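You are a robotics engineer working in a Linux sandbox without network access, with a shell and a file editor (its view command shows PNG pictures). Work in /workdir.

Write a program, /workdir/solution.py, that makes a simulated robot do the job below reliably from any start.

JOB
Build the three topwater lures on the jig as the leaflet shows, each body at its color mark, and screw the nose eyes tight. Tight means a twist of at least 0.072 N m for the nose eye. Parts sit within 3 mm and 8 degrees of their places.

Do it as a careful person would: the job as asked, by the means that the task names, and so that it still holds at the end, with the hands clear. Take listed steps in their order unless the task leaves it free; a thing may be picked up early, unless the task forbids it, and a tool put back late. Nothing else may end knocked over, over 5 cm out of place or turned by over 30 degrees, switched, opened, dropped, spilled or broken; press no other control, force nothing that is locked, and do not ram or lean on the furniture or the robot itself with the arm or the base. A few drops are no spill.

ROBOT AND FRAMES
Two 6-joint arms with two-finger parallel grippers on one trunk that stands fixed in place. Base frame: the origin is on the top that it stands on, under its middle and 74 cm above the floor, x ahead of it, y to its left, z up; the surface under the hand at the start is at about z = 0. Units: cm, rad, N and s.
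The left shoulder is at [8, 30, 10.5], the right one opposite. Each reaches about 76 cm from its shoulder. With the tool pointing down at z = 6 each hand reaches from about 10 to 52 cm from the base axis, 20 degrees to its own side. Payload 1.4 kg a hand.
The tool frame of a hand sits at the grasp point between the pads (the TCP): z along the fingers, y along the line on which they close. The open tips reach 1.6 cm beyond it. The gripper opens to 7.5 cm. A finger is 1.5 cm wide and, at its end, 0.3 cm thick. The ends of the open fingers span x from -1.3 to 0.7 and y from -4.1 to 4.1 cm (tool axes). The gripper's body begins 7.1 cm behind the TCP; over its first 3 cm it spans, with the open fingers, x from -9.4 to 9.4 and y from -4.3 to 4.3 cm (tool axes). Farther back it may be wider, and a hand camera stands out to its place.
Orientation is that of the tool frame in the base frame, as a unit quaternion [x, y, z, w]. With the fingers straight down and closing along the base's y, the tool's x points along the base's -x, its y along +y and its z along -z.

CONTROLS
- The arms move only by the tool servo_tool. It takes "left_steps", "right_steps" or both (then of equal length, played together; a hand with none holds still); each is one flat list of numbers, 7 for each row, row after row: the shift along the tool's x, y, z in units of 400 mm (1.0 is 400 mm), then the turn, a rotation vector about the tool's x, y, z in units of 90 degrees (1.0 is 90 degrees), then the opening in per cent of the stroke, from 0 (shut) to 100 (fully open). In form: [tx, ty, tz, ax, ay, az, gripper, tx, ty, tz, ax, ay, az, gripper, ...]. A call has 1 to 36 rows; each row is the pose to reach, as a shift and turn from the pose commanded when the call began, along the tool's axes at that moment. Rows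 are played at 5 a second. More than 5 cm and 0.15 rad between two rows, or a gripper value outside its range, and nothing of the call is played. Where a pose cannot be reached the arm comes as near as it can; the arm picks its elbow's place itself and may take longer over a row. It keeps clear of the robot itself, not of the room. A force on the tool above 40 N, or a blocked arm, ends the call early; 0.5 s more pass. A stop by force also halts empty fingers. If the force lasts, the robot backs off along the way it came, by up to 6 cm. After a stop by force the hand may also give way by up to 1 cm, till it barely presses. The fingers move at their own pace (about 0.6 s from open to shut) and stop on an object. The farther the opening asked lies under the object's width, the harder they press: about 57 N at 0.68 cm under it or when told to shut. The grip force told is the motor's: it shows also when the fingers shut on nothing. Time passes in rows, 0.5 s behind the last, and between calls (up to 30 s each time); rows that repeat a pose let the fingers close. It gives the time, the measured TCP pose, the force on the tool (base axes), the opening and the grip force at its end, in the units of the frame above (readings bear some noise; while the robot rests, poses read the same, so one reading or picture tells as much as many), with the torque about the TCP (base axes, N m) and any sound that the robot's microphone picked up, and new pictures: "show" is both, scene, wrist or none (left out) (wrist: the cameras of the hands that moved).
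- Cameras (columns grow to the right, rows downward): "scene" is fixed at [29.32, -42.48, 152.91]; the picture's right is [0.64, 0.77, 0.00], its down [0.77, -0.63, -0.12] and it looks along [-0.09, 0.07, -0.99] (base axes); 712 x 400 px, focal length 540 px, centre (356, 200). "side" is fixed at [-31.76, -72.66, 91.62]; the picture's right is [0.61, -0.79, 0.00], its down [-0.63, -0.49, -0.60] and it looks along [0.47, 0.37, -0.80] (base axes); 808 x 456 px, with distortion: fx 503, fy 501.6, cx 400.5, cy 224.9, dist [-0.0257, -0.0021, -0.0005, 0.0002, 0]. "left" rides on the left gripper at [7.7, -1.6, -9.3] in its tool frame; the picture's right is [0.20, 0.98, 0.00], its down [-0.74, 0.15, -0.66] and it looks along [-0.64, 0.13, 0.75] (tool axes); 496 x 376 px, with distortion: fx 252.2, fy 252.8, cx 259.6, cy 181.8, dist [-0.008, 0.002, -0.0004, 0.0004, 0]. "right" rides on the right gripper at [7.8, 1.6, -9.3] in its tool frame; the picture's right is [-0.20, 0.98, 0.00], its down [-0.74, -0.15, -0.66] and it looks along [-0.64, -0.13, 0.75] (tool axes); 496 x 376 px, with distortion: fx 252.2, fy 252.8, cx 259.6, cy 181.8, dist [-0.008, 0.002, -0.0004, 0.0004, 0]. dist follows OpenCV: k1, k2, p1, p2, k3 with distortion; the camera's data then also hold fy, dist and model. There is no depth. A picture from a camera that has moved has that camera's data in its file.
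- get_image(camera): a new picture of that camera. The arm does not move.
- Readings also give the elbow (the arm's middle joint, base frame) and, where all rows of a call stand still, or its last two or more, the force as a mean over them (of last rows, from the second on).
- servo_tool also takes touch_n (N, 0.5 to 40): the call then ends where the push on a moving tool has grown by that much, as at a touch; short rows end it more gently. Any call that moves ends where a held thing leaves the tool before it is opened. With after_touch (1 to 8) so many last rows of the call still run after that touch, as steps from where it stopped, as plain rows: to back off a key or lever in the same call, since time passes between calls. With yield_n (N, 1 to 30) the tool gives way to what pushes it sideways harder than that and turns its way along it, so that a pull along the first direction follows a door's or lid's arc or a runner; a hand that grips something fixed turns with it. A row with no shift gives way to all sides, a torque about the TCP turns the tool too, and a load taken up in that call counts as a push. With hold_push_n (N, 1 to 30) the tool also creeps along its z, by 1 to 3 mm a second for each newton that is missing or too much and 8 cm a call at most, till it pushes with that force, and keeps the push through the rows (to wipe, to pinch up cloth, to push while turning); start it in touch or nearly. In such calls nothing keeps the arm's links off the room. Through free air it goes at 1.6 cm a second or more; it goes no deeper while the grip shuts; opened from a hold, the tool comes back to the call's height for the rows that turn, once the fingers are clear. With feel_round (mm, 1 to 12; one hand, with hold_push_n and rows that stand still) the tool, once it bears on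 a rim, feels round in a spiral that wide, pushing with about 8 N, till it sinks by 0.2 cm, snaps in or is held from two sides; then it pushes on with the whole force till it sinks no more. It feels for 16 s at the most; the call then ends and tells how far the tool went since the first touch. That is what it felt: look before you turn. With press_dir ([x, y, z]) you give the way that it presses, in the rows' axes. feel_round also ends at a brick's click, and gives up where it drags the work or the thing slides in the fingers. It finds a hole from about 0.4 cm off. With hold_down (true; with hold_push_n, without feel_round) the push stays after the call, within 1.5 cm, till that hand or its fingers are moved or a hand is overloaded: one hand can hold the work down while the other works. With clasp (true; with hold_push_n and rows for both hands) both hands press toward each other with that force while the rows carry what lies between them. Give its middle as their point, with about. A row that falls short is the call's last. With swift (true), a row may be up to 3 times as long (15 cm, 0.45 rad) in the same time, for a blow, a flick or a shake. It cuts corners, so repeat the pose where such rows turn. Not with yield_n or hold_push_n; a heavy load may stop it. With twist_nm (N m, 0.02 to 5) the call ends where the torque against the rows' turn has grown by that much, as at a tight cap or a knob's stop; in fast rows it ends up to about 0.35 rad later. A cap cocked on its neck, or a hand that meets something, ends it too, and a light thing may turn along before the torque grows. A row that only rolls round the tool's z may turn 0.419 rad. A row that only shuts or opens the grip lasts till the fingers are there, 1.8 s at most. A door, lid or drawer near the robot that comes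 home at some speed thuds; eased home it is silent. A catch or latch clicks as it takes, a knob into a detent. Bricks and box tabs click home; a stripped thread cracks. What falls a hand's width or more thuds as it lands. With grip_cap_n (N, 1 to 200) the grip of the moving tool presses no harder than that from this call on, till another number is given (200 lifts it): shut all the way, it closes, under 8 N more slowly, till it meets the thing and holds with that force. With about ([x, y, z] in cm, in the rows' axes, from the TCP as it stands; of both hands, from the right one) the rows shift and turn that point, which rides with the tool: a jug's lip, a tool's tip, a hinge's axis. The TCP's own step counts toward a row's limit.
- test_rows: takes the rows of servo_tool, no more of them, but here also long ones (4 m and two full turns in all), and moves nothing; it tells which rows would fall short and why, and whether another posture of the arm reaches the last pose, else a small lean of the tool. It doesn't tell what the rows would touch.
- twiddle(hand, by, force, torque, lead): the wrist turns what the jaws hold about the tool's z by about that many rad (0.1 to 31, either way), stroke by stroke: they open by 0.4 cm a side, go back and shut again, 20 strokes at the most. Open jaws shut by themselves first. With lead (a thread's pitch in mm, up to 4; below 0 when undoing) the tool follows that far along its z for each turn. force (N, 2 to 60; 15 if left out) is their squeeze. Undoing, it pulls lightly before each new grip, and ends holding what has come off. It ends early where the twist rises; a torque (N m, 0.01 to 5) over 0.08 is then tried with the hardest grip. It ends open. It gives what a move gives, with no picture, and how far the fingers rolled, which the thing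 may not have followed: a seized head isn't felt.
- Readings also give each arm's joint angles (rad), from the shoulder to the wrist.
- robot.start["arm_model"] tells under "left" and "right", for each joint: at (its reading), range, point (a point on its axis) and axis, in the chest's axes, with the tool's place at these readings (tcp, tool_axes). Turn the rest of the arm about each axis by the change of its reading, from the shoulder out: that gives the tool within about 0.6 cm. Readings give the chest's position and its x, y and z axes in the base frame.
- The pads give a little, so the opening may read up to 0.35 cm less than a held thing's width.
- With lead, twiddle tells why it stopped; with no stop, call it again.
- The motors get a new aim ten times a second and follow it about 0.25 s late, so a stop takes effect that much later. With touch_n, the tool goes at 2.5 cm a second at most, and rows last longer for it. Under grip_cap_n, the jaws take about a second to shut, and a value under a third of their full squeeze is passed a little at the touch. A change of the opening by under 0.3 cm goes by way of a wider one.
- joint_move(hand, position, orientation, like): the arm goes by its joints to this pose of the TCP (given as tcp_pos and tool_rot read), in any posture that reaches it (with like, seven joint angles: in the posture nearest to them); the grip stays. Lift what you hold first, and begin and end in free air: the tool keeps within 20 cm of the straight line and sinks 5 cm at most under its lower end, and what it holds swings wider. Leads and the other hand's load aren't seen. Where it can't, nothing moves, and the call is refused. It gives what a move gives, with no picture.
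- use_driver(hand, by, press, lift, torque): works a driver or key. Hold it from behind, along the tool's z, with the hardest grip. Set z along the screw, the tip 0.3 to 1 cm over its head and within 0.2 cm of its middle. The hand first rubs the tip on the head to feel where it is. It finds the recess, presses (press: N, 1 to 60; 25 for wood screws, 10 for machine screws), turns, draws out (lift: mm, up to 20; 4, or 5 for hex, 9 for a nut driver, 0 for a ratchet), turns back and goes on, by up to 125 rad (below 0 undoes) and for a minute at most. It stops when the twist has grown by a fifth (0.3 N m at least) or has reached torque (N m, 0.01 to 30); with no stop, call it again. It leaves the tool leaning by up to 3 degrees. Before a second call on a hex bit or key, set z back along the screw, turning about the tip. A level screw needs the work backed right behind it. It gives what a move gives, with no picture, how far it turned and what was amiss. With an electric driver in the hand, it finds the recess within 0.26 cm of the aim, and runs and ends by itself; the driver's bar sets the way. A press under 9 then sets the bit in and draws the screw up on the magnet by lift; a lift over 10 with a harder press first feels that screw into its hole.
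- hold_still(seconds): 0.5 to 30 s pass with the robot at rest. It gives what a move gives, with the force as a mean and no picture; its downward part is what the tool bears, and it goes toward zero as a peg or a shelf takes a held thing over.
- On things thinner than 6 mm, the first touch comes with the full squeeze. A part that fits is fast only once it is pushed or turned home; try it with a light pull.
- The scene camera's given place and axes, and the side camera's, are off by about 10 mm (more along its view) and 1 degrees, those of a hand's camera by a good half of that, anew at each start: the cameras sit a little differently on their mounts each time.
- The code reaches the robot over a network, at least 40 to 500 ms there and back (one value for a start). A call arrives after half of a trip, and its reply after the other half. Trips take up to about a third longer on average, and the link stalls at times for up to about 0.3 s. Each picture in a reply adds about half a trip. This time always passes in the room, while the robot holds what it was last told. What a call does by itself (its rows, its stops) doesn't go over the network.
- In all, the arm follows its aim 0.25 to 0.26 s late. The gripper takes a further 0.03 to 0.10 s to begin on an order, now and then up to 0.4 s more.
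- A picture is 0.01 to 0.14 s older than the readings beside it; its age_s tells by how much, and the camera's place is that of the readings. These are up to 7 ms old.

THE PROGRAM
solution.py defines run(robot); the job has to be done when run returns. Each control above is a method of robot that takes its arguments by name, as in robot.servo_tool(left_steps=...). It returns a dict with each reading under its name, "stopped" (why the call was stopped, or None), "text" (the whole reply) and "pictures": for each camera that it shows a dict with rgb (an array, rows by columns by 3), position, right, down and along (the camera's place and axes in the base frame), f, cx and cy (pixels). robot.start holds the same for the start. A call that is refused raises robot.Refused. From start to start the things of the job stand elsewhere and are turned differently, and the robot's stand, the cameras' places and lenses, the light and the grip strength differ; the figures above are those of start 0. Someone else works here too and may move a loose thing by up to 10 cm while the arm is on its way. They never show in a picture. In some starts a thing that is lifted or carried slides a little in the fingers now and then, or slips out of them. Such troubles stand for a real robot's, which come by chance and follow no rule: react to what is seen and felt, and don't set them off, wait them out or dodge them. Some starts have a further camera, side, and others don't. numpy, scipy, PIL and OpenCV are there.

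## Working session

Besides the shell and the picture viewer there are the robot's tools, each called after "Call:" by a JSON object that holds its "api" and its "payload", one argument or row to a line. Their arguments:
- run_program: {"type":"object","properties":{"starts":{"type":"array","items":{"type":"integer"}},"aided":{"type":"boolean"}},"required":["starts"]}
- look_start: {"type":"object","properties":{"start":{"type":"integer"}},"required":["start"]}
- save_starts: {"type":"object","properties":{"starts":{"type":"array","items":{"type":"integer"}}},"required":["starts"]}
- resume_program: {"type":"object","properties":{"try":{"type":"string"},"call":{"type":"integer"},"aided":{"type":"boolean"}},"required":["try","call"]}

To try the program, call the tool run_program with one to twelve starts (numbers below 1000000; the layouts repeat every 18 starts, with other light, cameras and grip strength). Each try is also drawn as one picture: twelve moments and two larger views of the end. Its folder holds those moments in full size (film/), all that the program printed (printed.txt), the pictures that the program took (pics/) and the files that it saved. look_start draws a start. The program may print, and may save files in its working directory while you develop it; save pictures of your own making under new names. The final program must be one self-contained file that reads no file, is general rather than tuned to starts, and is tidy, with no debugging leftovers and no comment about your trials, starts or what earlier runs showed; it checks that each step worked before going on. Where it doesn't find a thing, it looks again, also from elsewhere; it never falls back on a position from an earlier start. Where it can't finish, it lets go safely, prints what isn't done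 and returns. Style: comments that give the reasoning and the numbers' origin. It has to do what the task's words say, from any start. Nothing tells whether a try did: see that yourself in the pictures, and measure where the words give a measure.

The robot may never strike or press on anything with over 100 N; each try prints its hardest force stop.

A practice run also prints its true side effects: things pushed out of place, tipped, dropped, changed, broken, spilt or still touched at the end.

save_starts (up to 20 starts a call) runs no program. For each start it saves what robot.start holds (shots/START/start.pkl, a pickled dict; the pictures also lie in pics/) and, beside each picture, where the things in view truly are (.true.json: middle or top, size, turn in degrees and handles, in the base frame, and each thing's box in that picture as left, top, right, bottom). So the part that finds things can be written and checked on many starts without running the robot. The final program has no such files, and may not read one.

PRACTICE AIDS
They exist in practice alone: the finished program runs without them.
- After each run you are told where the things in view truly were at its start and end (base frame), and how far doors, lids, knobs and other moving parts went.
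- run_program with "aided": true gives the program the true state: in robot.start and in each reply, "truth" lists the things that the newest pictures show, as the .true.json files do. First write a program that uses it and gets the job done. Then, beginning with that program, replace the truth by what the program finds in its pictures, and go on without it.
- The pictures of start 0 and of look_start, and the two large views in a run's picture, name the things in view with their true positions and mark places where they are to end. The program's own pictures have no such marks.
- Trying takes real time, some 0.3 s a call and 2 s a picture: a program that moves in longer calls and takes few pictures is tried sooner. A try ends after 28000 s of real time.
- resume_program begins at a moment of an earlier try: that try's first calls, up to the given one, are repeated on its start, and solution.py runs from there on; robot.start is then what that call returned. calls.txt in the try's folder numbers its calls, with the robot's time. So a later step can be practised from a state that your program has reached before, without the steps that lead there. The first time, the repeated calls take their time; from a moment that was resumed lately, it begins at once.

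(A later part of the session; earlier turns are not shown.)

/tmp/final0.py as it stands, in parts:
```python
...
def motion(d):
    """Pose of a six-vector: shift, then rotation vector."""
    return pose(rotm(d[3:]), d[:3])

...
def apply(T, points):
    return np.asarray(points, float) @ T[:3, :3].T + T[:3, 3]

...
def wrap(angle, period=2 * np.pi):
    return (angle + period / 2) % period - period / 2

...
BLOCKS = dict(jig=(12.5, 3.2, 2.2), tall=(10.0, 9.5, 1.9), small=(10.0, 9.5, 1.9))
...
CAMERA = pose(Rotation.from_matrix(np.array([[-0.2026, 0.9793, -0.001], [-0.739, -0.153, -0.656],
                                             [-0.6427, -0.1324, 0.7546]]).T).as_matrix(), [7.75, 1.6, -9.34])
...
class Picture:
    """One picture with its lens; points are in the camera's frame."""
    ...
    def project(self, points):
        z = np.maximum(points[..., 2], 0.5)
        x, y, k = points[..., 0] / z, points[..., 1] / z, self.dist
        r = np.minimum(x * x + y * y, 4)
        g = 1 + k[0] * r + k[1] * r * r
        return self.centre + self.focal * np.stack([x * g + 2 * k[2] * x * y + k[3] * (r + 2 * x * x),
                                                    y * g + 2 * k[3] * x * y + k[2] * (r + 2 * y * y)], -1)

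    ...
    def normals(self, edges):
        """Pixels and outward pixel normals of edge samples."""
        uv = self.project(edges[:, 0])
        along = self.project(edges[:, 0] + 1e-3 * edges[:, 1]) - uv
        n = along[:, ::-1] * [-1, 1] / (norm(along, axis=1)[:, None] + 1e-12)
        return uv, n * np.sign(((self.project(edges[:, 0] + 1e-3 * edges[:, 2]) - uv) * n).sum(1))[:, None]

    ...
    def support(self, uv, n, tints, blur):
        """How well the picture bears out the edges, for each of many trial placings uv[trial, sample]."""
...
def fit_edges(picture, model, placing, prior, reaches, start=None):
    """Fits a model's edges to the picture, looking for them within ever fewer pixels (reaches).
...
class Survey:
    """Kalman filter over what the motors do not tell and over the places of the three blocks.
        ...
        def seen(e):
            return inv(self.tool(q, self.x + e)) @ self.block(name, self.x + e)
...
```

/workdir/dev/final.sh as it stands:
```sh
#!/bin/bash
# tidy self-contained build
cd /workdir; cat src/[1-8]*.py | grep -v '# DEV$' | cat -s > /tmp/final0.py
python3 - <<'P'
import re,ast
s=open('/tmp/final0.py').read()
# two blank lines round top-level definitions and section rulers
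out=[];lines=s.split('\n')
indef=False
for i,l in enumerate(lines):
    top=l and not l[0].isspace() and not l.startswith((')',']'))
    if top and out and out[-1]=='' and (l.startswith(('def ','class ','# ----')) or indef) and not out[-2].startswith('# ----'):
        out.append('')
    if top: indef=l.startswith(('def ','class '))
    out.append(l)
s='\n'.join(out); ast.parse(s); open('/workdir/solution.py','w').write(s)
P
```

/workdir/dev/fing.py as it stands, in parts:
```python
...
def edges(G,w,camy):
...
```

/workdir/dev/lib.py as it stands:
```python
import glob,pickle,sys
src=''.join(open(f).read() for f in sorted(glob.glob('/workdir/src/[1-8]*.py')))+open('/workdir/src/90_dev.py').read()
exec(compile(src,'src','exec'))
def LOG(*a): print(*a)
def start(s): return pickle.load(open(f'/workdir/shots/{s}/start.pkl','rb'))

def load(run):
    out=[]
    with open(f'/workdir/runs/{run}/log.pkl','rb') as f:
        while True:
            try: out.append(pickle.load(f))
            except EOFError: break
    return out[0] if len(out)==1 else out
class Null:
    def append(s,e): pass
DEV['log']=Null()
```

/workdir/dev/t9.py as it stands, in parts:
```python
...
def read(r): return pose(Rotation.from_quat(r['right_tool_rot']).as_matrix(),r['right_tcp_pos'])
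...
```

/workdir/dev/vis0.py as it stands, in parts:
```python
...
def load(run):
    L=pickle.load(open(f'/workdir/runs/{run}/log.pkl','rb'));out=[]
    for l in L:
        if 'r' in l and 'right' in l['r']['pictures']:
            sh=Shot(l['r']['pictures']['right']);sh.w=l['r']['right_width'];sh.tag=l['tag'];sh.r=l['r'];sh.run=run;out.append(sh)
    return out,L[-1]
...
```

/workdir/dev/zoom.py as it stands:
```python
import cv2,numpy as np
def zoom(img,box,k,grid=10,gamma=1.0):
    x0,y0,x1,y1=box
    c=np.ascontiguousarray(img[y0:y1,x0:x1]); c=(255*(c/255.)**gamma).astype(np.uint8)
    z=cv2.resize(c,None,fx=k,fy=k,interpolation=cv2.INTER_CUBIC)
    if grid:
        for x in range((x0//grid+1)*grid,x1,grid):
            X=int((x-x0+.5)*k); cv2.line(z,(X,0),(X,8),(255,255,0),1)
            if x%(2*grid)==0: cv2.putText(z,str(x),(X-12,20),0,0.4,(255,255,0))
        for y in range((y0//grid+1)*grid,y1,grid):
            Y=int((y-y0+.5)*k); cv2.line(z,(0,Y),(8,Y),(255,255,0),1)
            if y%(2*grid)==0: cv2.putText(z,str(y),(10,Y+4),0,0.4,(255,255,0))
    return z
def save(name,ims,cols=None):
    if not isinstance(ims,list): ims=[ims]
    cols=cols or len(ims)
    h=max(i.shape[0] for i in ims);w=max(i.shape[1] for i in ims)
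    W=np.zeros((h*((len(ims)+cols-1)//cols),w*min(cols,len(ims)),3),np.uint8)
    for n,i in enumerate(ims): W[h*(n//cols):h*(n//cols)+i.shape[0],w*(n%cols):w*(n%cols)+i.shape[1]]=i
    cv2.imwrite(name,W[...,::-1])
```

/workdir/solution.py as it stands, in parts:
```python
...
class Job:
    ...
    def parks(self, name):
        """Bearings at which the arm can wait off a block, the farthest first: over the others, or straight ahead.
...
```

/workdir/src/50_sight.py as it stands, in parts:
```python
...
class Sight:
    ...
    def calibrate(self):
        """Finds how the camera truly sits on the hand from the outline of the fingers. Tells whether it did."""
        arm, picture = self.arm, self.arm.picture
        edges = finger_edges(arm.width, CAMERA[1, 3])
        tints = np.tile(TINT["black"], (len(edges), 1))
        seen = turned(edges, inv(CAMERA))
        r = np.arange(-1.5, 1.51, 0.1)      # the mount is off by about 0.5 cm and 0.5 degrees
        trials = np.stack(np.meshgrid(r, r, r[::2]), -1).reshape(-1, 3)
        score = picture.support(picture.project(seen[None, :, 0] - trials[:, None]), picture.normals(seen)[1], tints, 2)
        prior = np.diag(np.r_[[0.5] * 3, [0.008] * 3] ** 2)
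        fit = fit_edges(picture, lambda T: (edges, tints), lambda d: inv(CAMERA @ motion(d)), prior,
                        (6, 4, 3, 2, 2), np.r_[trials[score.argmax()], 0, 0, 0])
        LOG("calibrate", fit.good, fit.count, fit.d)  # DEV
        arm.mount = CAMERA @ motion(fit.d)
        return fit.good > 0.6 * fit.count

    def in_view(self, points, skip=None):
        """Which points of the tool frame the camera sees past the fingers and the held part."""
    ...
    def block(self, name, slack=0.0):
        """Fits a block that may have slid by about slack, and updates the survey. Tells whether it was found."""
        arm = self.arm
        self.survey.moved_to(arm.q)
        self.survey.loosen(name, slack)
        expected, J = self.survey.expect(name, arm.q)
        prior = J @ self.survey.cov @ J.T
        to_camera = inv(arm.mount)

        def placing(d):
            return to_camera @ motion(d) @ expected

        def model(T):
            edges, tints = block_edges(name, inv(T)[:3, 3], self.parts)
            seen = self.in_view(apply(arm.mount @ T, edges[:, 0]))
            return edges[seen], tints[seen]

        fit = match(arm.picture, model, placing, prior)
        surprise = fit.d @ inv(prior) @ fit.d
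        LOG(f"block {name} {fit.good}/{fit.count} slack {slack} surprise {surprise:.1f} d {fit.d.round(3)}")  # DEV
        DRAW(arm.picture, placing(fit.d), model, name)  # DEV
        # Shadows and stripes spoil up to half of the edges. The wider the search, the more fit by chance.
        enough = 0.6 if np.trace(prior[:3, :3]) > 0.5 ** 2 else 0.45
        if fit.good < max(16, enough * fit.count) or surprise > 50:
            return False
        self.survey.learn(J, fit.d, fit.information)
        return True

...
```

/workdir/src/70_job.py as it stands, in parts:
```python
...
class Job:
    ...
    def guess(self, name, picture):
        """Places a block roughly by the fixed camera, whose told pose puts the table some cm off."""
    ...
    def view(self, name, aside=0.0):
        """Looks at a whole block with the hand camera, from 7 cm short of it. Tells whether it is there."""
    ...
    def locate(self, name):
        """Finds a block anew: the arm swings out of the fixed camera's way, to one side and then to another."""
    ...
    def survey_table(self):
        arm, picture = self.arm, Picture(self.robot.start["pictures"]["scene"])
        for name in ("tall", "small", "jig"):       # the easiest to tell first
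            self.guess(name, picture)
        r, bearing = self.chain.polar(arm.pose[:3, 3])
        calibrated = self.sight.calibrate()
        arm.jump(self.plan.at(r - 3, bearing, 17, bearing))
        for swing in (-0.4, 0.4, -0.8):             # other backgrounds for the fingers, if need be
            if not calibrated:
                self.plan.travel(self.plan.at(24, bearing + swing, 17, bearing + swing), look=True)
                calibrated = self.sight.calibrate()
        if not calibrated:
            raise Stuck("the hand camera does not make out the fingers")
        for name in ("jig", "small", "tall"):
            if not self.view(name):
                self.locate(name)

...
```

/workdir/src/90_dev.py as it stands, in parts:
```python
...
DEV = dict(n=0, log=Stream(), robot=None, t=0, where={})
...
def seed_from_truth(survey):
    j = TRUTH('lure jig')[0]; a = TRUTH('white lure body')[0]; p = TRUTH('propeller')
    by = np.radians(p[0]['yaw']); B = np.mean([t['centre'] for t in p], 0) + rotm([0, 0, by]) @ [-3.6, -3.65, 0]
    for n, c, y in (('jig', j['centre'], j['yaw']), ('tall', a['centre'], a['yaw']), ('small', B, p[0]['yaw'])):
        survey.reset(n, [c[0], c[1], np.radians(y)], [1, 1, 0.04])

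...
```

Call:
{"api": "save_starts", "payload": {
  "starts": [91,1000,1001,1002,1003,1004,1005,1006,1007,1008,1009,1010,1011,1012,1013,1014,1015,1016,1017,1018]
}}

```text
shots/91: start.pkl, pics/000_scene.true.json, pics/000_right.true.json, pics/000_left.true.json, pics/000_side.true.json
shots/1000: start.pkl, pics/000_scene.true.json, pics/000_right.true.json, pics/000_left.true.json, pics/000_side.true.json
shots/1001: start.pkl, pics/000_scene.true.json, pics/000_right.true.json, pics/000_left.true.json, pics/000_side.true.json
shots/1002: start.pkl, pics/000_scene.true.json, pics/000_right.true.json, pics/000_left.true.json, pics/000_side.true.json
shots/1003: start.pkl, pics/000_scene.true.json, pics/000_right.true.json, pics/000_left.true.json, pics/000_side.true.json
shots/1004: start.pkl, pics/000_scene.true.json, pics/000_right.true.json, pics/000_left.true.json, pics/000_side.true.json
shots/1005: start.pkl, pics/000_scene.true.json, pics/000_right.true.json, pics/000_left.true.json, pics/000_side.true.json
shots/1006: start.pkl, pics/000_scene.true.json, pics/000_right.true.json, pics/000_left.true.json, pics/000_side.true.json
shots/1007: start.pkl, pics/000_scene.true.json, pics/000_right.true.json, pics/000_left.true.json, pics/000_side.true.json
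shots/1008: start.pkl, pics/000_scene.true.json, pics/000_right.true.json, pics/000_left.true.json, pics/000_side.true.json
shots/1009: start.pkl, pics/000_scene.true.json, pics/000_right.true.json, pics/000_left.true.json, pics/000_side.true.json
shots/1010: start.pkl, pics/000_scene.true.json, pics/000_right.true.json, pics/000_left.true.json, pics/000_side.true.json
shots/1011: start.pkl, pics/000_scene.true.json, pics/000_right.true.json, pics/000_left.true.json, pics/000_side.true.json
shots/1012: start.pkl, pics/000_scene.true.json, pics/000_right.true.json, pics/000_left.true.json, pics/000_side.true.json
shots/1013: start.pkl, pics/000_scene.true.json, pics/000_right.true.json, pics/000_left.true.json, pics/000_side.true.json
shots/1014: start.pkl, pics/000_scene.true.json, pics/000_right.true.json, pics/000_left.true.json, pics/000_side.true.json
shots/1015: start.pkl, pics/000_scene.true.json, pics/000_right.true.json, pics/000_left.true.json, pics/000_side.true.json
shots/1016: start.pkl, pics/000_scene.true.json, pics/000_right.true.json, pics/000_left.true.json, pics/000_side.true.json
shots/1017: start.pkl, pics/000_scene.true.json, pics/000_right.true.json, pics/000_left.true.json, pics/000_side.true.json
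shots/1018: start.pkl, pics/000_scene.true.json, pics/000_right.true.json, pics/000_left.true.json, pics/000_side.true.json
```

Call:
{"api": "save_starts", "payload": {
  "starts": [1019,1020,1021,1022,1023,1024,1025,1026,1027,1028,1029,1030,1031,1032,1033,1034,1035,1036,1037,1038]
}}

```text
shots/1019: start.pkl, pics/000_scene.true.json, pics/000_right.true.json, pics/000_left.true.json, pics/000_side.true.json
shots/1020: start.pkl, pics/000_scene.true.json, pics/000_right.true.json, pics/000_left.true.json, pics/000_side.true.json
shots/1021: start.pkl, pics/000_scene.true.json, pics/000_right.true.json, pics/000_left.true.json, pics/000_side.true.json
shots/1022: start.pkl, pics/000_scene.true.json, pics/000_right.true.json, pics/000_left.true.json, pics/000_side.true.json
shots/1023: start.pkl, pics/000_scene.true.json, pics/000_right.true.json, pics/000_left.true.json, pics/000_side.true.json
shots/1024: start.pkl, pics/000_scene.true.json, pics/000_right.true.json, pics/000_left.true.json, pics/000_side.true.json
shots/1025: start.pkl, pics/000_scene.true.json, pics/000_right.true.json, pics/000_left.true.json, pics/000_side.true.json
shots/1026: start.pkl, pics/000_scene.true.json, pics/000_right.true.json, pics/000_left.true.json, pics/000_side.true.json
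shots/1027: start.pkl, pics/000_scene.true.json, pics/000_right.true.json, pics/000_left.true.json, pics/000_side.true.json
shots/1028: start.pkl, pics/000_scene.true.json, pics/000_right.true.json, pics/000_left.true.json, pics/000_side.true.json
shots/1029: start.pkl, pics/000_scene.true.json, pics/000_right.true.json, pics/000_left.true.json, pics/000_side.true.json
shots/1030: start.pkl, pics/000_scene.true.json, pics/000_right.true.json, pics/000_left.true.json, pics/000_side.true.json
shots/1031: start.pkl, pics/000_scene.true.json, pics/000_right.true.json, pics/000_left.true.json, pics/000_side.true.json
shots/1032: start.pkl, pics/000_scene.true.json, pics/000_right.true.json, pics/000_left.true.json, pics/000_side.true.json
shots/1033: start.pkl, pics/000_scene.true.json, pics/000_right.true.json, pics/000_left.true.json, pics/000_side.true.json
shots/1034: start.pkl, pics/000_scene.true.json, pics/000_right.true.json, pics/000_left.true.json, pics/000_side.true.json
shots/1035: start.pkl, pics/000_scene.true.json, pics/000_right.true.json, pics/000_left.true.json, pics/000_side.true.json
shots/1036: start.pkl, pics/000_scene.true.json, pics/000_right.true.json, pics/000_left.true.json, pics/000_side.true.json
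shots/1037: start.pkl, pics/000_scene.true.json, pics/000_right.true.json, pics/000_left.true.json, pics/000_side.true.json
shots/1038: start.pkl, pics/000_scene.true.json, pics/000_right.true.json, pics/000_left.true.json, pics/000_side.true.json
```

Call:
{"api": "save_starts", "payload": {
  "starts": [1039,1040,1041,1042,1043,1044,1045,1046,1047,1048,1049,1050,1051,1052,1053,1054,1055,1056,1057,1058]
}}

```text
shots/1039: start.pkl, pics/000_scene.true.json, pics/000_right.true.json, pics/000_left.true.json, pics/000_side.true.json
shots/1040: start.pkl, pics/000_scene.true.json, pics/000_right.true.json, pics/000_left.true.json, pics/000_side.true.json
shots/1041: start.pkl, pics/000_scene.true.json, pics/000_right.true.json, pics/000_left.true.json, pics/000_side.true.json
shots/1042: start.pkl, pics/000_scene.true.json, pics/000_right.true.json, pics/000_left.true.json, pics/000_side.true.json
shots/1043: start.pkl, pics/000_scene.true.json, pics/000_right.true.json, pics/000_left.true.json, pics/000_side.true.json
shots/1044: start.pkl, pics/000_scene.true.json, pics/000_right.true.json, pics/000_left.true.json, pics/000_side.true.json
shots/1045: start.pkl, pics/000_scene.true.json, pics/000_right.true.json, pics/000_left.true.json, pics/000_side.true.json
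shots/1046: start.pkl, pics/000_scene.true.json, pics/000_right.true.json, pics/000_left.true.json, pics/000_side.true.json
shots/1047: start.pkl, pics/000_scene.true.json, pics/000_right.true.json, pics/000_left.true.json, pics/000_side.true.json
shots/1048: start.pkl, pics/000_scene.true.json, pics/000_right.true.json, pics/000_left.true.json, pics/000_side.true.json
shots/1049: start.pkl, pics/000_scene.true.json, pics/000_right.true.json, pics/000_left.true.json, pics/000_side.true.json
shots/1050: start.pkl, pics/000_scene.true.json, pics/000_right.true.json, pics/000_left.true.json, pics/000_side.true.json
shots/1051: start.pkl, pics/000_scene.true.json, pics/000_right.true.json, pics/000_left.true.json, pics/000_side.true.json
shots/1052: start.pkl, pics/000_scene.true.json, pics/000_right.true.json, pics/000_left.true.json, pics/000_side.true.json
shots/1053: start.pkl, pics/000_scene.true.json, pics/000_right.true.json, pics/000_left.true.json, pics/000_side.true.json
shots/1054: start.pkl, pics/000_scene.true.json, pics/000_right.true.json, pics/000_left.true.json, pics/000_side.true.json
shots/1055: start.pkl, pics/000_scene.true.json, pics/000_right.true.json, pics/000_left.true.json, pics/000_side.true.json
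shots/1056: start.pkl, pics/000_scene.true.json, pics/000_right.true.json, pics/000_left.true.json, pics/000_side.true.json
shots/1057: start.pkl, pics/000_scene.true.json, pics/000_right.true.json, pics/000_left.true.json, pics/000_side.true.json
shots/1058: start.pkl, pics/000_scene.true.json, pics/000_right.true.json, pics/000_left.true.json, pics/000_side.true.json
```

Call:
{"api": "save_starts", "payload": {
  "starts": [1059,1060,1061,1062,1063,1064,1065,1066,1067,1068,1069,1070,1071,1072,1073,1074,1075,1076,1077,1078]
}}

```text
shots/1059: start.pkl, pics/000_scene.true.json, pics/000_right.true.json, pics/000_left.true.json, pics/000_side.true.json
shots/1060: start.pkl, pics/000_scene.true.json, pics/000_right.true.json, pics/000_left.true.json, pics/000_side.true.json
shots/1061: start.pkl, pics/000_scene.true.json, pics/000_right.true.json, pics/000_left.true.json, pics/000_side.true.json
shots/1062: start.pkl, pics/000_scene.true.json, pics/000_right.true.json, pics/000_left.true.json, pics/000_side.true.json
shots/1063: start.pkl, pics/000_scene.true.json, pics/000_right.true.json, pics/000_left.true.json, pics/000_side.true.json
shots/1064: start.pkl, pics/000_scene.true.json, pics/000_right.true.json, pics/000_left.true.json, pics/000_side.true.json
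shots/1065: start.pkl, pics/000_scene.true.json, pics/000_right.true.json, pics/000_left.true.json, pics/000_side.true.json
shots/1066: start.pkl, pics/000_scene.true.json, pics/000_right.true.json, pics/000_left.true.json, pics/000_side.true.json
shots/1067: start.pkl, pics/000_scene.true.json, pics/000_right.true.json, pics/000_left.true.json, pics/000_side.true.json
shots/1068: start.pkl, pics/000_scene.true.json, pics/000_right.true.json, pics/000_left.true.json, pics/000_side.true.json
shots/1069: start.pkl, pics/000_scene.true.json, pics/000_right.true.json, pics/000_left.true.json, pics/000_side.true.json
shots/1070: start.pkl, pics/000_scene.true.json, pics/000_right.true.json, pics/000_left.true.json, pics/000_side.true.json
shots/1071: start.pkl, pics/000_scene.true.json, pics/000_right.true.json, pics/000_left.true.json, pics/000_side.true.json
shots/1072: start.pkl, pics/000_scene.true.json, pics/000_right.true.json, pics/000_left.true.json, pics/000_side.true.json
shots/1073: start.pkl, pics/000_scene.true.json, pics/000_right.true.json, pics/000_left.true.json, pics/000_side.true.json
shots/1074: start.pkl, pics/000_scene.true.json, pics/000_right.true.json, pics/000_left.true.json, pics/000_side.true.json
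shots/1075: start.pkl, pics/000_scene.true.json, pics/000_right.true.json, pics/000_left.true.json, pics/000_side.true.json
shots/1076: start.pkl, pics/000_scene.true.json, pics/000_right.true.json, pics/000_left.true.json, pics/000_side.true.json
shots/1077: start.pkl, pics/000_scene.true.json, pics/000_right.true.json, pics/000_left.true.json, pics/000_side.true.json
shots/1078: start.pkl, pics/000_scene.true.json, pics/000_right.true.json, pics/000_left.true.json, pics/000_side.true.json
```

Call:
{"api": "save_starts", "payload": {
  "starts": [1079,1080,1081,1082,1083,1084,1085,1086,1087,1088,1089,1090,1091,1092,1093,1094,1095,1096,1097,1098]
}}

```text
shots/1079: start.pkl, pics/000_scene.true.json, pics/000_right.true.json, pics/000_left.true.json, pics/000_side.true.json
shots/1080: start.pkl, pics/000_scene.true.json, pics/000_right.true.json, pics/000_left.true.json, pics/000_side.true.json
shots/1081: start.pkl, pics/000_scene.true.json, pics/000_right.true.json, pics/000_left.true.json, pics/000_side.true.json
shots/1082: start.pkl, pics/000_scene.true.json, pics/000_right.true.json, pics/000_left.true.json, pics/000_side.true.json
shots/1083: start.pkl, pics/000_scene.true.json, pics/000_right.true.json, pics/000_left.true.json, pics/000_side.true.json
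shots/1084: start.pkl, pics/000_scene.true.json, pics/000_right.true.json, pics/000_left.true.json, pics/000_side.true.json
shots/1085: start.pkl, pics/000_scene.true.json, pics/000_right.true.json, pics/000_left.true.json, pics/000_side.true.json
shots/1086: start.pkl, pics/000_scene.true.json, pics/000_right.true.json, pics/000_left.true.json, pics/000_side.true.json
shots/1087: start.pkl, pics/000_scene.true.json, pics/000_right.true.json, pics/000_left.true.json, pics/000_side.true.json
shots/1088: start.pkl, pics/000_scene.true.json, pics/000_right.true.json, pics/000_left.true.json, pics/000_side.true.json
shots/1089: start.pkl, pics/000_scene.true.json, pics/000_right.true.json, pics/000_left.true.json, pics/000_side.true.json
shots/1090: start.pkl, pics/000_scene.true.json, pics/000_right.true.json, pics/000_left.true.json, pics/000_side.true.json
shots/1091: start.pkl, pics/000_scene.true.json, pics/000_right.true.json, pics/000_left.true.json, pics/000_side.true.json
shots/1092: start.pkl, pics/000_scene.true.json, pics/000_right.true.json, pics/000_left.true.json, pics/000_side.true.json
shots/1093: start.pkl, pics/000_scene.true.json, pics/000_right.true.json, pics/000_left.true.json, pics/000_side.true.json
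shots/1094: start.pkl, pics/000_scene.true.json, pics/000_right.true.json, pics/000_left.true.json, pics/000_side.true.json
shots/1095: start.pkl, pics/000_scene.true.json, pics/000_right.true.json, pics/000_left.true.json, pics/000_side.true.json
shots/1096: start.pkl, pics/000_scene.true.json, pics/000_right.true.json, pics/000_left.true.json, pics/000_side.true.json
shots/1097: start.pkl, pics/000_scene.true.json, pics/000_right.true.json, pics/000_left.true.json, pics/000_side.true.json
shots/1098: start.pkl, pics/000_scene.true.json, pics/000_right.true.json, pics/000_left.true.json, pics/000_side.true.json
```

```bash
cd /workdir && python3 -c "
import json;d=json.load(open('shots/1000/pics/000_scene.true.json'));print(type(d));L=d if isinstance(d,list) else d.get('things',d)
print([ (t['name']) for t in L][:60]); print(L[0])"; cat dev/mock.py | head -80
```

```text
<class 'dict'>
['lure jig', 'lure shaft', 'propeller', 'red bead', 'white lure body', 'red lure head', 'lure shaft', 'propeller', 'red bead', 'orange lure body', 'propeller', 'black lure head', 'lure shaft', 'propeller', 'red bead', 'green lure body']
{'name': 'lure jig', 'centre': [21.0, -35.0, 1.1], 'size': [25.0, 6.4, 2.2], 'yaw': -90.0, 'tilt': 0, 'foot_top_z': [0.0, 2.2], 'box': [316, 184, 443, 243]}
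"""kinematic mock: dev/py dev/mock.py start [fail]"""
from lib import *
import lib,json
s=int(sys.argv[1]);fail=sys.argv[2] if len(sys.argv)>2 else ''
class Refused(Exception): pass
class R:
    Refused=Refused
    def __init__(r):
        r.start=start(s);r.ch=Chain(r.start);r.q=np.array(r.start['right_joint angles'])[Chain.MOVING];r.a=r.q;r.w=7.5;r.t=0;r.n=0
        r.truth=json.load(open(f'shots/{s}/pics/000_scene.true.json'))['things']
    def reply(r):
        T=r.ch.forward(r.q)[0];j=JOB[0];r.n+=1;DEV['t']=round(r.t)
        return {'right_tool_rot':Rotation.from_matrix(T[:3,:3]).as_quat(),'right_tcp_pos':T[:3,3],'right_joint angles':np.insert(r.q,2,0),'right_width':r.w,'right_moment':[0,0,0.07+0.2*(j.screwed>deg(1445))],'stopped':None,'text':''}
    def servo_tool(r,right_steps,show,swift=False,**kw):
        rows=np.reshape(right_steps,(-1,7));assert 1<=len(rows)<=36;T0=last=r.ch.forward(r.a)[0];k=3 if swift else 1
        for row in rows:
            T=T0@motion(row[:6]*np.r_[[40]*3,[np.pi/2]*3]);w=six(inv(last)@T);last=T
            if norm(w[:3])>5*k or norm(w[3:])>.15*k: raise Refused(str(w))
            r.a=r.ch.inverse(T,r.a);r.q=np.clip(r.q,r.a-Arm.LAG,r.a+Arm.LAG)
            if r.ch.room(r.q)<0: print('LIMIT',r.q)
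        r.w=rows[-1,6]*.075 or W[0];r.t+=.2*len(rows)+1
        if fail=='drop' and r.n%97==96: r.w=0
        return r.reply()
    def joint_move(r,hand,position,orientation):
        r.a=r.q=r.ch.inverse(pose(Rotation.from_quat(orientation).as_matrix(),position),r.q);return r.reply()
    def get_image(r,camera): return r.start
JOB=[];W=[0];r=R();DEV['robot']=r
oi=Job.__init__
def init(j,rb): oi(j,rb);JOB.append(j)
Job.__init__=init
os_=Style.__init__
def si(st,p): os_(st,p);W[0]=st.width
Style.__init__=si
cnt=[0]
def block(si,name,slack=0):
    seed_from_truth(si.survey);cnt[0]+=1
    return not(fail=='moved' and cnt[0]%23 in(11,12))
Sight.block=block;Sight.held=lambda*a:None;Sight.standing=lambda*a:True
if fail=='giveup': Job.find_tip=lambda*a:(_ for _ in()).throw(Stuck('no'))
lib.HELD=lambda*a:0
lib.LOG=lambda*a:print(*a) if a[0] in('RECOVER','GAVE UP','NO RETREAT','started','back','turn') else 0
run(r);print(s,'calls',r.n,'t',r.t)
```

```bash
cd /workdir && python3 - <<'E'
s=open('src/50_sight.py').read()
old=s[s.index("        r = np.arange(-1.5, 1.51, 0.1)"):s.index("        LOG(\"calibrate\"")]
new='''        normals = picture.normals(seen)[1]
        # The mount is off by about 0.4 cm across the view, 0.9 cm along it and 0.5 degrees; four times that is searched.
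        across, along = np.arange(-1.6, 1.61, 0.1), np.arange(-3.6, 3.61, 0.2)
        trials = np.stack(np.meshgrid(across, across, along), -1).reshape(-1, 3)
        score = np.concatenate([picture.support(picture.project(seen[None, :, 0] - some[:, None]), normals, tints, 2)
                                for some in np.array_split(trials, 20)])

        def model(T):
            inside = picture.inside(picture.project(apply(T, edges[:, 0])))
            return edges[inside], tints[inside]

        prior = np.diag(np.r_[0.5, 0.5, 1.0, [0.008] * 3] ** 2)
        fit = fit_edges(picture, model, lambda d: inv(CAMERA @ motion(d)), prior, (6, 4, 3, 2, 2),
                        np.r_[trials[score.argmax()], 0, 0, 0])
'''
s=s.replace(old,new).replace("return fit.good > 0.6 * fit.count\n\n    def in_view","return fit.good > max(40, 0.6 * fit.count)\n\n    def in_view")
open('src/50_sight.py','w').write(s)
E
cat > dev/c1.py <<'E'
from lib import *
import lib,json,os,time
class Fake: pass
out=[];part=int(sys.argv[1])
for s in sorted(map(int,os.listdir('shots')))[part::2]:
    rb=Fake();rb.start=start(s);rec={}
    lib.LOG=lambda *a: rec.__setitem__(a[0] if a[0]!='above' else a[1],a[1:])
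    j=Job(rb);t=time.time();ok=j.sight.calibrate();t=time.time()-t
    pic=Picture(rb.start['pictures']['scene'])
    for n in('tall','small','jig'): j.guess(n,pic)
    tr=json.load(open(f'shots/{s}/pics/000_scene.true.json'))['things'];r=Fake();r.truth=tr;DEV['robot']=r
    try:
        seed_from_truth(j.survey);err={n:j.above[n]-j.survey.x[Survey.BLOCK[n]] for n in BLOCKS}
        for e in err.values(): e[2]=np.degrees(wrap(e[2]))
    except IndexError: err=None
    out.append((s,ok,rec['calibrate'],err,t))
pickle.dump(out,open(f'/tmp/c1_{part}.pkl','wb'))
E
(dev/py dev/c1.py 0 & dev/py dev/c1.py 1; wait); cat > dev/c2.py <<'E'
import pickle,numpy as np
np.set_printoptions(precision=2,suppress=True,linewidth=170)
R=pickle.load(open('/tmp/c1_0.pkl','rb'))+pickle.load(open('/tmp/c1_1.pkl','rb'))
D=np.array([r[2][2] for r in R]);D[:,3:]*=57.3;print(len(R),'ok',sum(r[1] for r in R),'t',np.mean([r[4] for r in R]),'\nsd',D.std(0),'\nmin',D.min(0),'\nmax',D.max(0))
for r in sorted(R,key=lambda r:r[2][0]/r[2][1])[:8]+sorted(R,key=lambda r:-abs(r[2][2][2]))[:6]: print(r[0],r[1],r[2])
E=[(r[0],np.array(list(r[3].values()))) for r in R if r[3]];print(len(E))
J=np.array([e[0] for _,e in E]);print('jig sd',J.std(0),'mean',J.mean(0))
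print('rel sd',np.array([e[1:]-e[0] for _,e in E]).std(0))
for s,e in sorted(E,key=lambda x:-np.abs(x[1][0,:2]).max())[:6]: print(s,e.ravel())
print()
for s,e in sorted(E,key=lambda x:-np.abs(x[1][1:,:2]-x[1][0,:2]).max())[:5]: print(s,e.ravel())
print()
for s,e in sorted(E,key=lambda x:-np.abs(x[1][:,2]).max())[:5]: print(s,e.ravel())
E
python3 dev/c2.py
```

```text
Still running in the background as job /tmp/bash_jobs.1000/0729cd15cf4c (pid 10123).
```

```bash
cat /tmp/bash_jobs.1000/0729cd15cf4c/std*
```

```text
138 ok 138 t 1.8266944194185561 
sd [0.34 0.37 0.72 0.33 0.29 0.32] 
min [-0.83 -0.83 -1.39 -0.77 -0.81 -0.99] 
max [0.88 0.74 2.53 0.88 0.88 0.64]
1064 True (81, 108, array([ 0.38, -0.13,  1.2 , -0.  ,  0.  , -0.  ]))
1082 True (83, 108, array([-0.69, -0.09,  0.46,  0.  , -0.  ,  0.01]))
1014 True (86, 108, array([-0.46,  0.64, -1.12, -0.01,  0.  , -0.  ]))
1000 True (87, 108, array([ 0.06,  0.06, -0.25,  0.  ,  0.01,  0.01]))
1054 True (87, 108, array([ 0.07, -0.59, -0.85, -0.  ,  0.01, -0.  ]))
6 True (89, 108, array([-0.14,  0.69,  0.18,  0.01, -0.  ,  0.  ]))
30 True (89, 108, array([ 0.15, -0.38, -0.55,  0.  ,  0.01, -0.  ]))
1028 True (89, 108, array([ 0.41, -0.44,  0.28, -0.  ,  0.01,  0.01]))
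91 True (97, 103, array([-0.26,  0.01,  2.53, -0.01,  0.01,  0.  ]))
1095 True (100, 105, array([-0.46,  0.22,  1.69,  0.01, -0.  , -0.  ]))
1098 True (101, 108, array([ 0.55, -0.01,  1.56,  0.01,  0.  ,  0.01]))
1051 True (106, 108, array([-0.06, -0.04,  1.44,  0.  ,  0.01, -0.  ]))
3 True (98, 108, array([ 0.28,  0.13,  1.43, -0.01,  0.01,  0.  ]))
1013 True (106, 108, array([ 0.26,  0.06, -1.39, -0.01,  0.  ,  0.  ]))
138
jig sd [ 4.41  1.81 17.76] mean [0.69 0.19 1.18]
rel sd [[ 4.19  1.05 17.73]
 [ 4.24  1.01 17.92]]
1054 [ 34.5   -4.5  159.5    0.6   -1.1   -0.5    0.17  -2.53  -1.5 ]
1003 [ 29.3   10.   -85.    -1.    -0.2   -1.    -1.32  -0.35   0.  ]
1039 [ 20.5    2.6  103.     0.7   -1.2    0.5    0.68  -1.95  -1.5 ]
1063 [ 4.5   1.5  -2.    4.3   2.5   0.    4.22  1.28 -1.  ]
1016 [ 1.8  -4.3   0.5   1.5  -4.2   1.    2.33 -4.55  1.5 ]
1098 [ 0.8   3.9  -1.    0.6   3.9  -0.5   0.77  4.4   0.5 ]

1054 [ 34.5   -4.5  159.5    0.6   -1.1   -0.5    0.17  -2.53  -1.5 ]
1003 [ 29.3   10.   -85.    -1.    -0.2   -1.    -1.32  -0.35   0.  ]
1039 [ 20.5    2.6  103.     0.7   -1.2    0.5    0.68  -1.95  -1.5 ]
1007 [  0.     1.   -12.5   -1.6    1.5   -0.5   -2.06   1.66   0.  ]
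1051 [  2.     0.5  -10.     1.     1.1   -1.     0.32   0.81  -1.  ]

1054 [ 34.5   -4.5  159.5    0.6   -1.1   -0.5    0.17  -2.53  -1.5 ]
1039 [ 20.5    2.6  103.     0.7   -1.2    0.5    0.68  -1.95  -1.5 ]
1003 [ 29.3   10.   -85.    -1.    -0.2   -1.    -1.32  -0.35   0.  ]
1007 [  0.     1.   -12.5   -1.6    1.5   -0.5   -2.06   1.66   0.  ]
1051 [  2.     0.5  -10.     1.     1.1   -1.     0.32   0.81  -1.  ]
```

```bash
cd /workdir; python3 - <<'E'
import cv2,numpy as np
ims=[]
for s in (1054,1003,1039,1007,1051,1000):
    im=cv2.imread(f'shots/{s}/pics/000_scene.png')[60:400,180:640]
    cv2.putText(im,str(s),(3,14),0,.5,(0,255,255));ims.append(im)
cv2.imwrite('pics/a.png',cv2.resize(np.vstack([np.hstack(ims[:3]),np.hstack(ims[3:])]),None,fx=1.2,fy=1.2,interpolation=cv2.INTER_CUBIC))
E
```

```text
(no output)
```

View /workdir/pics/a.png

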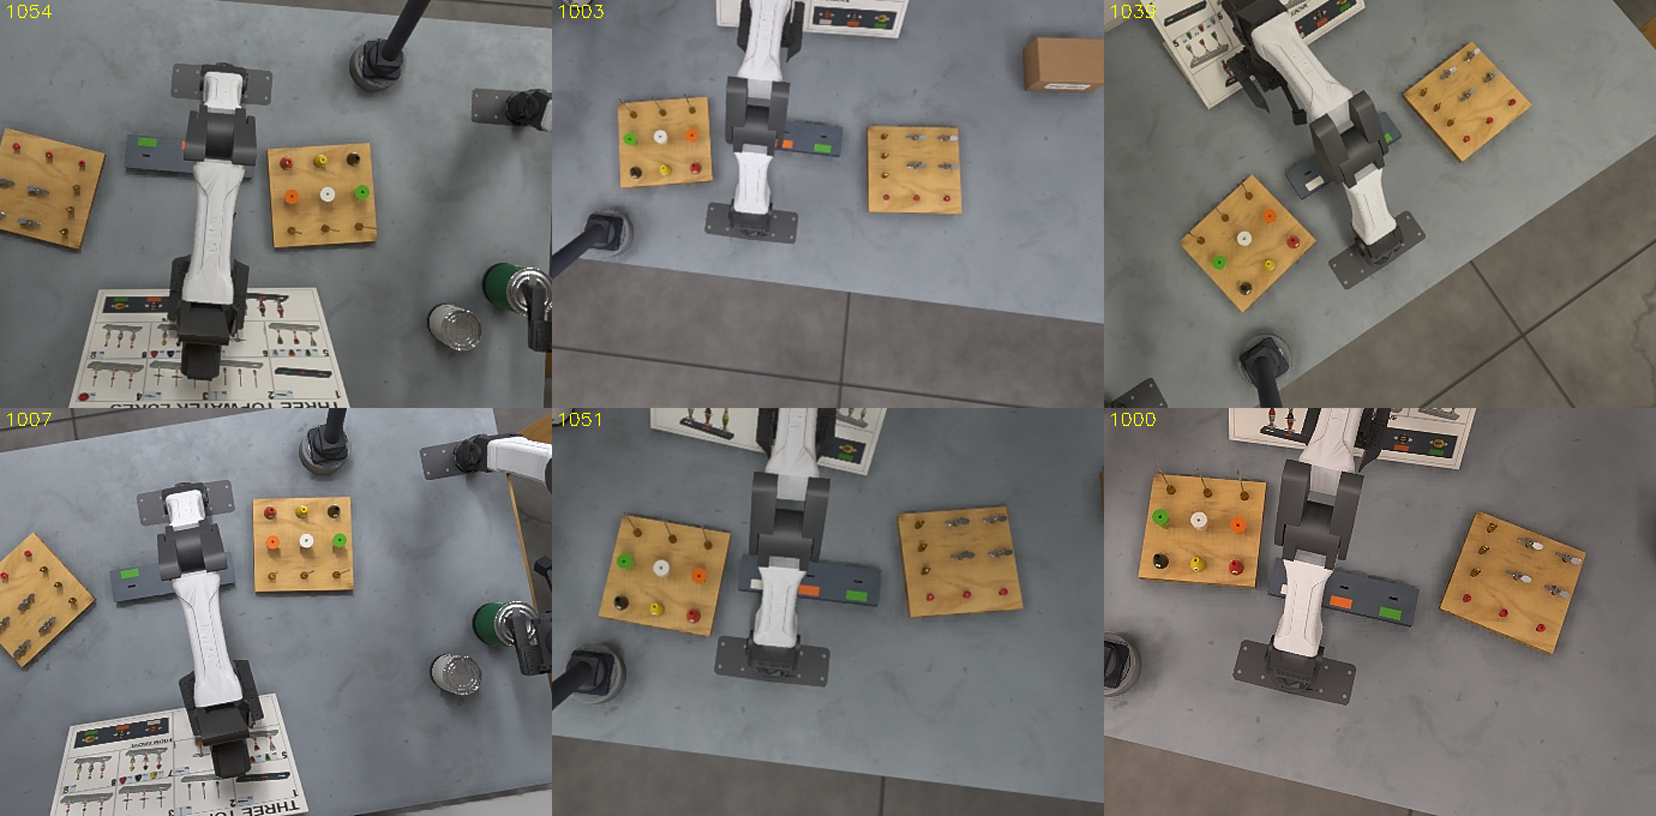

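```bash
cd /workdir && python3 - <<'E'
s=open('src/70_job.py').read()
s=s.replace('''        for name in ("jig", "small", "tall"):
            if not self.view(name):
''','''        self.locate("jig")                          # the arm at rest covered most of it
        for name in ("small", "tall"):
            if not self.view(name):
''')
open('src/70_job.py','w').write(s)
E
grep -A22 "STEP ('head', 'red'" runs/023_start87/log.txt | cut -c1-170 | grep -v block; dev/py - <<'E'
from lib import *
L=load('023_start87');last=None
for e in L:
    if e[0] not in('draw','held','stand','start') and e[3].get('pictures'):
        h=[(t['centre'],t['yaw']) for t in e[3].get('truth') or [] if 'red lure head' in t['name']]
        if h and h[0][1]!=last: print(e[1],h);last=h[0][1]
E
grep -h "STEP" runs/023_start87/log.txt | tail -4
```

```text
[327] STEP ('head', 'red', 'white') 650.0
[327] grasp head red 1.04 [10. 16. 10.]
[331] standing head red tall 48 48 [ 0.002 -0.028  0.024 -0.   ]
[334] grip error [0.148 0.029 0.114]
[334] held gripped head w 2.4 (array([-0.41, -0.05,  0.  ]), 'yaw', 0, 'tilt', 0)
[336] heldfit head 28 34 [-0.006 -0.023  0.011  0.   ]
[336] held carried head w 2.38 (array([-0.13, -0.06,  0.09]), 'yaw', 0, 'tilt', 0)
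[339]   down 14.15 [0. 0.] [ 0.016 -0.026 14.205] ([21.5, -26.6, 17.0], 0, 2.38)
[340]   down 13.89 [0. 0.] [-0.025 -0.054 13.904] ([21.5, -26.6, 17.0], 0, 2.38)
[341]   down 13.63 [0. 0.] [ 0.001  0.005 13.579] ([21.5, -26.6, 17.0], 0, 2.38)
[341] turn [-12.5  14.5] 10.62 10.52
[346] standing head red jig 42 48 [ 0.001 -0.023 -0.025  0.001]
[346] STEP ('eye', None, 'green') 685.1
[346] grasp eye brass 0.63 [  0. -59. -40.]
[350] standing eye brass small 44 48 [-0.023  0.024  0.003  0.   ]
2 [([25.5, -15.8, 3.4], -96.0)]
336 [([21.5, -26.6, 17.0], -103.0)]
346 [([21.5, -26.5, 12.0], -88.0)]
552 [([21.2, -26.5, 12.7], -74.0)]
561 [([21.3, -26.6, 12.0], -77.0)]
605 [([21.6, -26.5, 12.0], -76.0)]
[327] STEP ('head', 'red', 'white') 650.0
[346] STEP ('eye', None, 'green') 685.1
[408] STEP ('eye', None, 'orange') 821.1
[470] STEP ('eye', None, 'white') 956.0
```

```bash
cd /workdir && sed -n '/^\[470\] STEP/,$p' runs/023_start87/log.txt | grep -v "block\|stroke" | cut -c1-150 | awk 'NR<8 || /pulled|risen|started|13.37|13.89/' | head -60; dev/py dev/view.py 023_start87 4 0.8 100,60,420,340 $(grep risen runs/023_start87/log.txt | tail -9 | sed 's/\].*//;s/\[//' | sed 's/$/n/' | tail -8)
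```

```text
[470] STEP ('eye', None, 'white') 956.0
[470] grasp eye brass 0.6 [  0. -69.  10.]
[474] standing eye brass small 41 48 [-0.006 -0.013  0.022  0.   ]
[480] grip error [0.226 0.034 0.168]
[480] held gripped eye w 1.21 None
[482] heldfit eye 15 20 [-0.002 -0.019  0.006 -0.   ]
[482] held carried eye w 1.21 None
[490]   down 13.89 [0. 0.] [-0.031 -0.025 14.212] None
[492] pulled 0.45299557743730823
[492] risen 0.12692511765059816 29 29 [[21.5, -26.5, 12.0], [21.5, -35.0, 12.0]]
[499]   down 13.89 [ 0.    -0.055] [-0.039 -0.191 14.104] None
[501] pulled 0.6493312212858022
[501] risen 0.06996329548632768 30 30 [[21.5, -26.5, 12.0], [21.5, -35.0, 12.0]]
[505]   down 13.89 [ 0.055 -0.055] [ 0.041 -0.103 14.083] None
[507] pulled 0.5972774279681197
[507] risen 0.06592346293735202 31 31 [[21.5, -26.5, 12.0], [21.5, -35.0, 12.0]]
[515]   down 13.89 [-0.055  0.   ] [ 0.015 -0.041 14.066] None
[517] pulled 0.7331140828250682
[517] risen 0.14860842582481626 31 32 [[21.5, -26.5, 12.0], [21.5, -35.0, 12.0]]
[522]   down 13.89 [0.11  0.055] [ 0.164 -0.081 14.05 ] None
[524] pulled 0.5474237462647693
[524] risen 0.04717982003537341 34 34 [[21.5, -26.5, 12.0], [21.5, -35.0, 12.0]]
[532]   down 13.89 [-0.165  0.055] [-0.104 -0.02  14.087] None
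[534] pulled 0.5738858656236161
[534] risen 0.10535499402974263 28 29 [[21.5, -26.5, 12.0], [21.5, -35.0, 12.0]]
[540]   down 13.89 [0.11 0.  ] [ 0.128 -0.157 14.053] None
[542] pulled 0.6017185701798358
[542] risen 0.11705494953062712 33 33 [[21.5, -26.5, 12.0], [21.5, -35.0, 12.0]]
[550]   down 13.89 [-0.11  0.11] [-0.038 -0.053 13.953] None
[552] pulled 0.5475527900159491
[552] risen 0.4089555917548853 24 27 [[21.2, -26.5, 12.7], [21.5, -35.0, 12.0]]
[556]   down 13.89 [0.11 0.  ] [ 0.115 -0.025 13.891] None
[558] pulled 0.6088608914841824
[558] risen 0.5529480474752926 25 28 [[21.2, -26.6, 12.7], [21.5, -35.0, 12.0]]
[560] started [87.132  4.5  ] [ 0.171 -0.882 13.801] 0.08
```

View /workdir/pics/a.png

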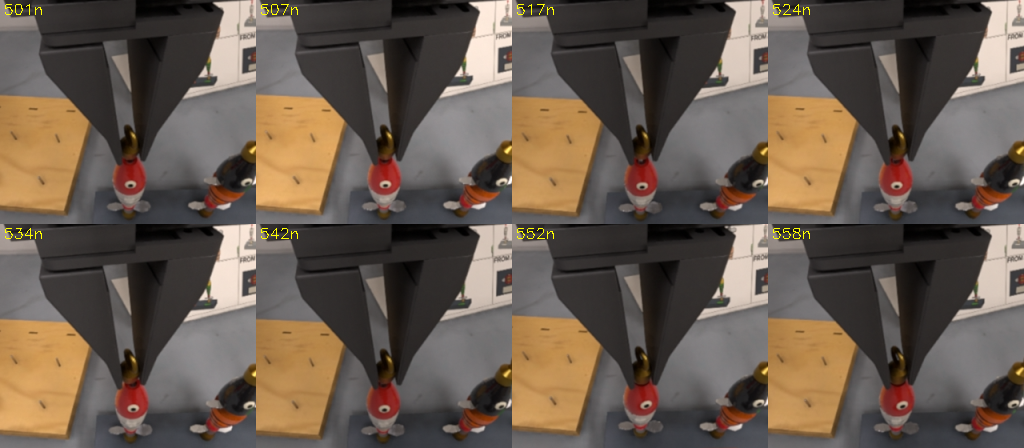

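```bash
cd /workdir && sed -n '/^\[47\] RECOVER/,/standing/p' runs/023_start106/log.txt | cut -c1-130; for r in 019_start52 020_start70 022_start70 023_start106 017_start34 018_start34; do echo $r $(grep "\] block" runs/$r/log.txt | awk '{split($4,a,"/"); if (a[2]<32) printf "%s%s:%s ",$1,$3,$4}'); done; echo others; cat runs/02[023]_start*/log.txt | grep "\] block" | awk '{split($4,a,"/"); n++; if (a[2]<32) m++; if (a[1]<0.45*a[2]) k++; if ($8>50) s++} END{print n,m,k,s}'; dev/py dev/view.py 023_start106 3 0.8 - 47 $(sed -n '/^\[47\] RECOVER/,/standing/p' runs/023_start106/log.txt | grep block | sed 's/\].*//;s/\[//' | tail -2)
```

```text
[47] RECOVER Moved('tall')
[50] above tall (np.float64(11.34424874739073), array([ 52.   , -54.8  ,   2.321]))
[51] block tall 246/284 slack 0.0 surprise 1.1 d [-0.135 -0.352  0.101  0.002  0.001 -0.004]
[51] grasp shaft brass 0.75 [45. -7. -5.]
[52] block tall 22/22 slack 0.02 surprise 0.7 d [-0.047  0.066  0.049 -0.001  0.001  0.002]
[53] block tall 94/121 slack 0.02 surprise 0.8 d [ 0.007  0.055  0.038 -0.001 -0.    -0.001]
[53] standing shaft brass tall 41 48 [0.051 0.038 0.041 0.014]
019_start52 [56]tall:26/27 [65]tall:29/30 [72]tall:23/24
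020_start70
022_start70 [314]tall:23/27
023_start106 [47]tall:10/10 [47]tall:10/10 [52]tall:22/22 [59]jig:16/19 [316]tall:16/24
017_start34
018_start34
others
2929 7 1 
```

View /workdir/pics/a.png

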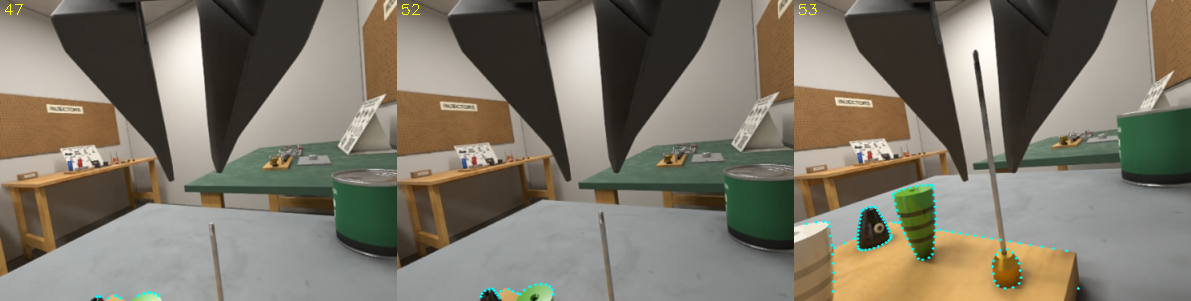

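```bash
cd /workdir && python3 - <<'E'
s=open('src/50_sight.py').read()
s=s.replace('''"""Fits a block that may have slid by about slack, and updates the survey. Tells whether it was found."""''','''"""Fits a block that may have slid by about slack, and updates the survey. False means that it is not there."""''')
s=s.replace('''        if fit.good < max(16, enough * fit.count) or surprise > 50:
            return False
''','''        if fit.good < max(16, enough * fit.count) or surprise > 50:
            return fit.count < 36       # a steeply pitched hand may look right over it, which tells nothing
''')
open('src/50_sight.py','w').write(s)
E
cat > dev/c3.py <<'E'
# margin of the true board over the best wrong place, and the first travel's safety, from saved starts
from lib import *
import lib,json,os
class Fake: pass
for s in (1054,1003,1039,1007,16,34):
    rb=Fake();rb.start=start(s);lib.LOG=lambda*a:0
    j=Job(rb);pic=Picture(rb.start['pictures']['scene'])
    for n in('tall','small','jig'): j.guess(n,pic)
    print(s,{k:v.round(1) for k,v in j.above.items()},np.round(j.parks('jig'),2))
E
dev/py dev/c3.py; dev/final.sh; awk 'length>120' solution.py; grep -n "LOG\|DEV\|HELD\|STAND\b(" solution.py; python3 -c "import solution"; wc -l solution.py; python3 -m pyflakes solution.py 2>&1 | head
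```

```text
1054 {'tall': array([ 27. , -10. ,   4.8]), 'small': array([ 29.7, -65.5,   4.5]), 'jig': array([ 55.5, -39.5,   1.2])} [ 0.76 -0.98  0.  ]
1003 {'tall': array([20.3, -9. ,  4.9]), 'small': array([ 20.5, -64.2,   4.8]), 'jig': array([ 55.3, -25. ,   3.2])} [-1.17  0.97  0.  ]
1039 {'tall': array([ 22. , -10. ,   4.9]), 'small': array([ 22.5, -65.8,   4.8]), 'jig': array([ 46.5, -32.4,   0.2])} [-1.14  0.9   0.  ]
1007 {'tall': array([17. , -6.2,  4.6]), 'small': array([ 18.7, -63.2,   5.3]), 'jig': array([ 21. , -34. ,   4.5])} [ 1.14 -1.2   0.  ]
16 {'tall': array([ 52. , -54.3,   2.3]), 'small': array([17.5, -7. ,  2.3]), 'jig': array([ 32.7, -32.3,   2.3])} [ 1.11 -0.49  0.  ]
34 {'tall': array([ 48.5, -53.3,   2.3]), 'small': array([15.5, -6. ,  2.3]), 'jig': array([ 29.7, -31.3,   2.3])} [ 1.19 -0.5   0.  ]
        # The mount is off by about 0.4 cm across the view, 0.9 cm along it and 0.5 degrees; four times that is searched.
1477 solution.py
python3.13: No module named pyflakes
```

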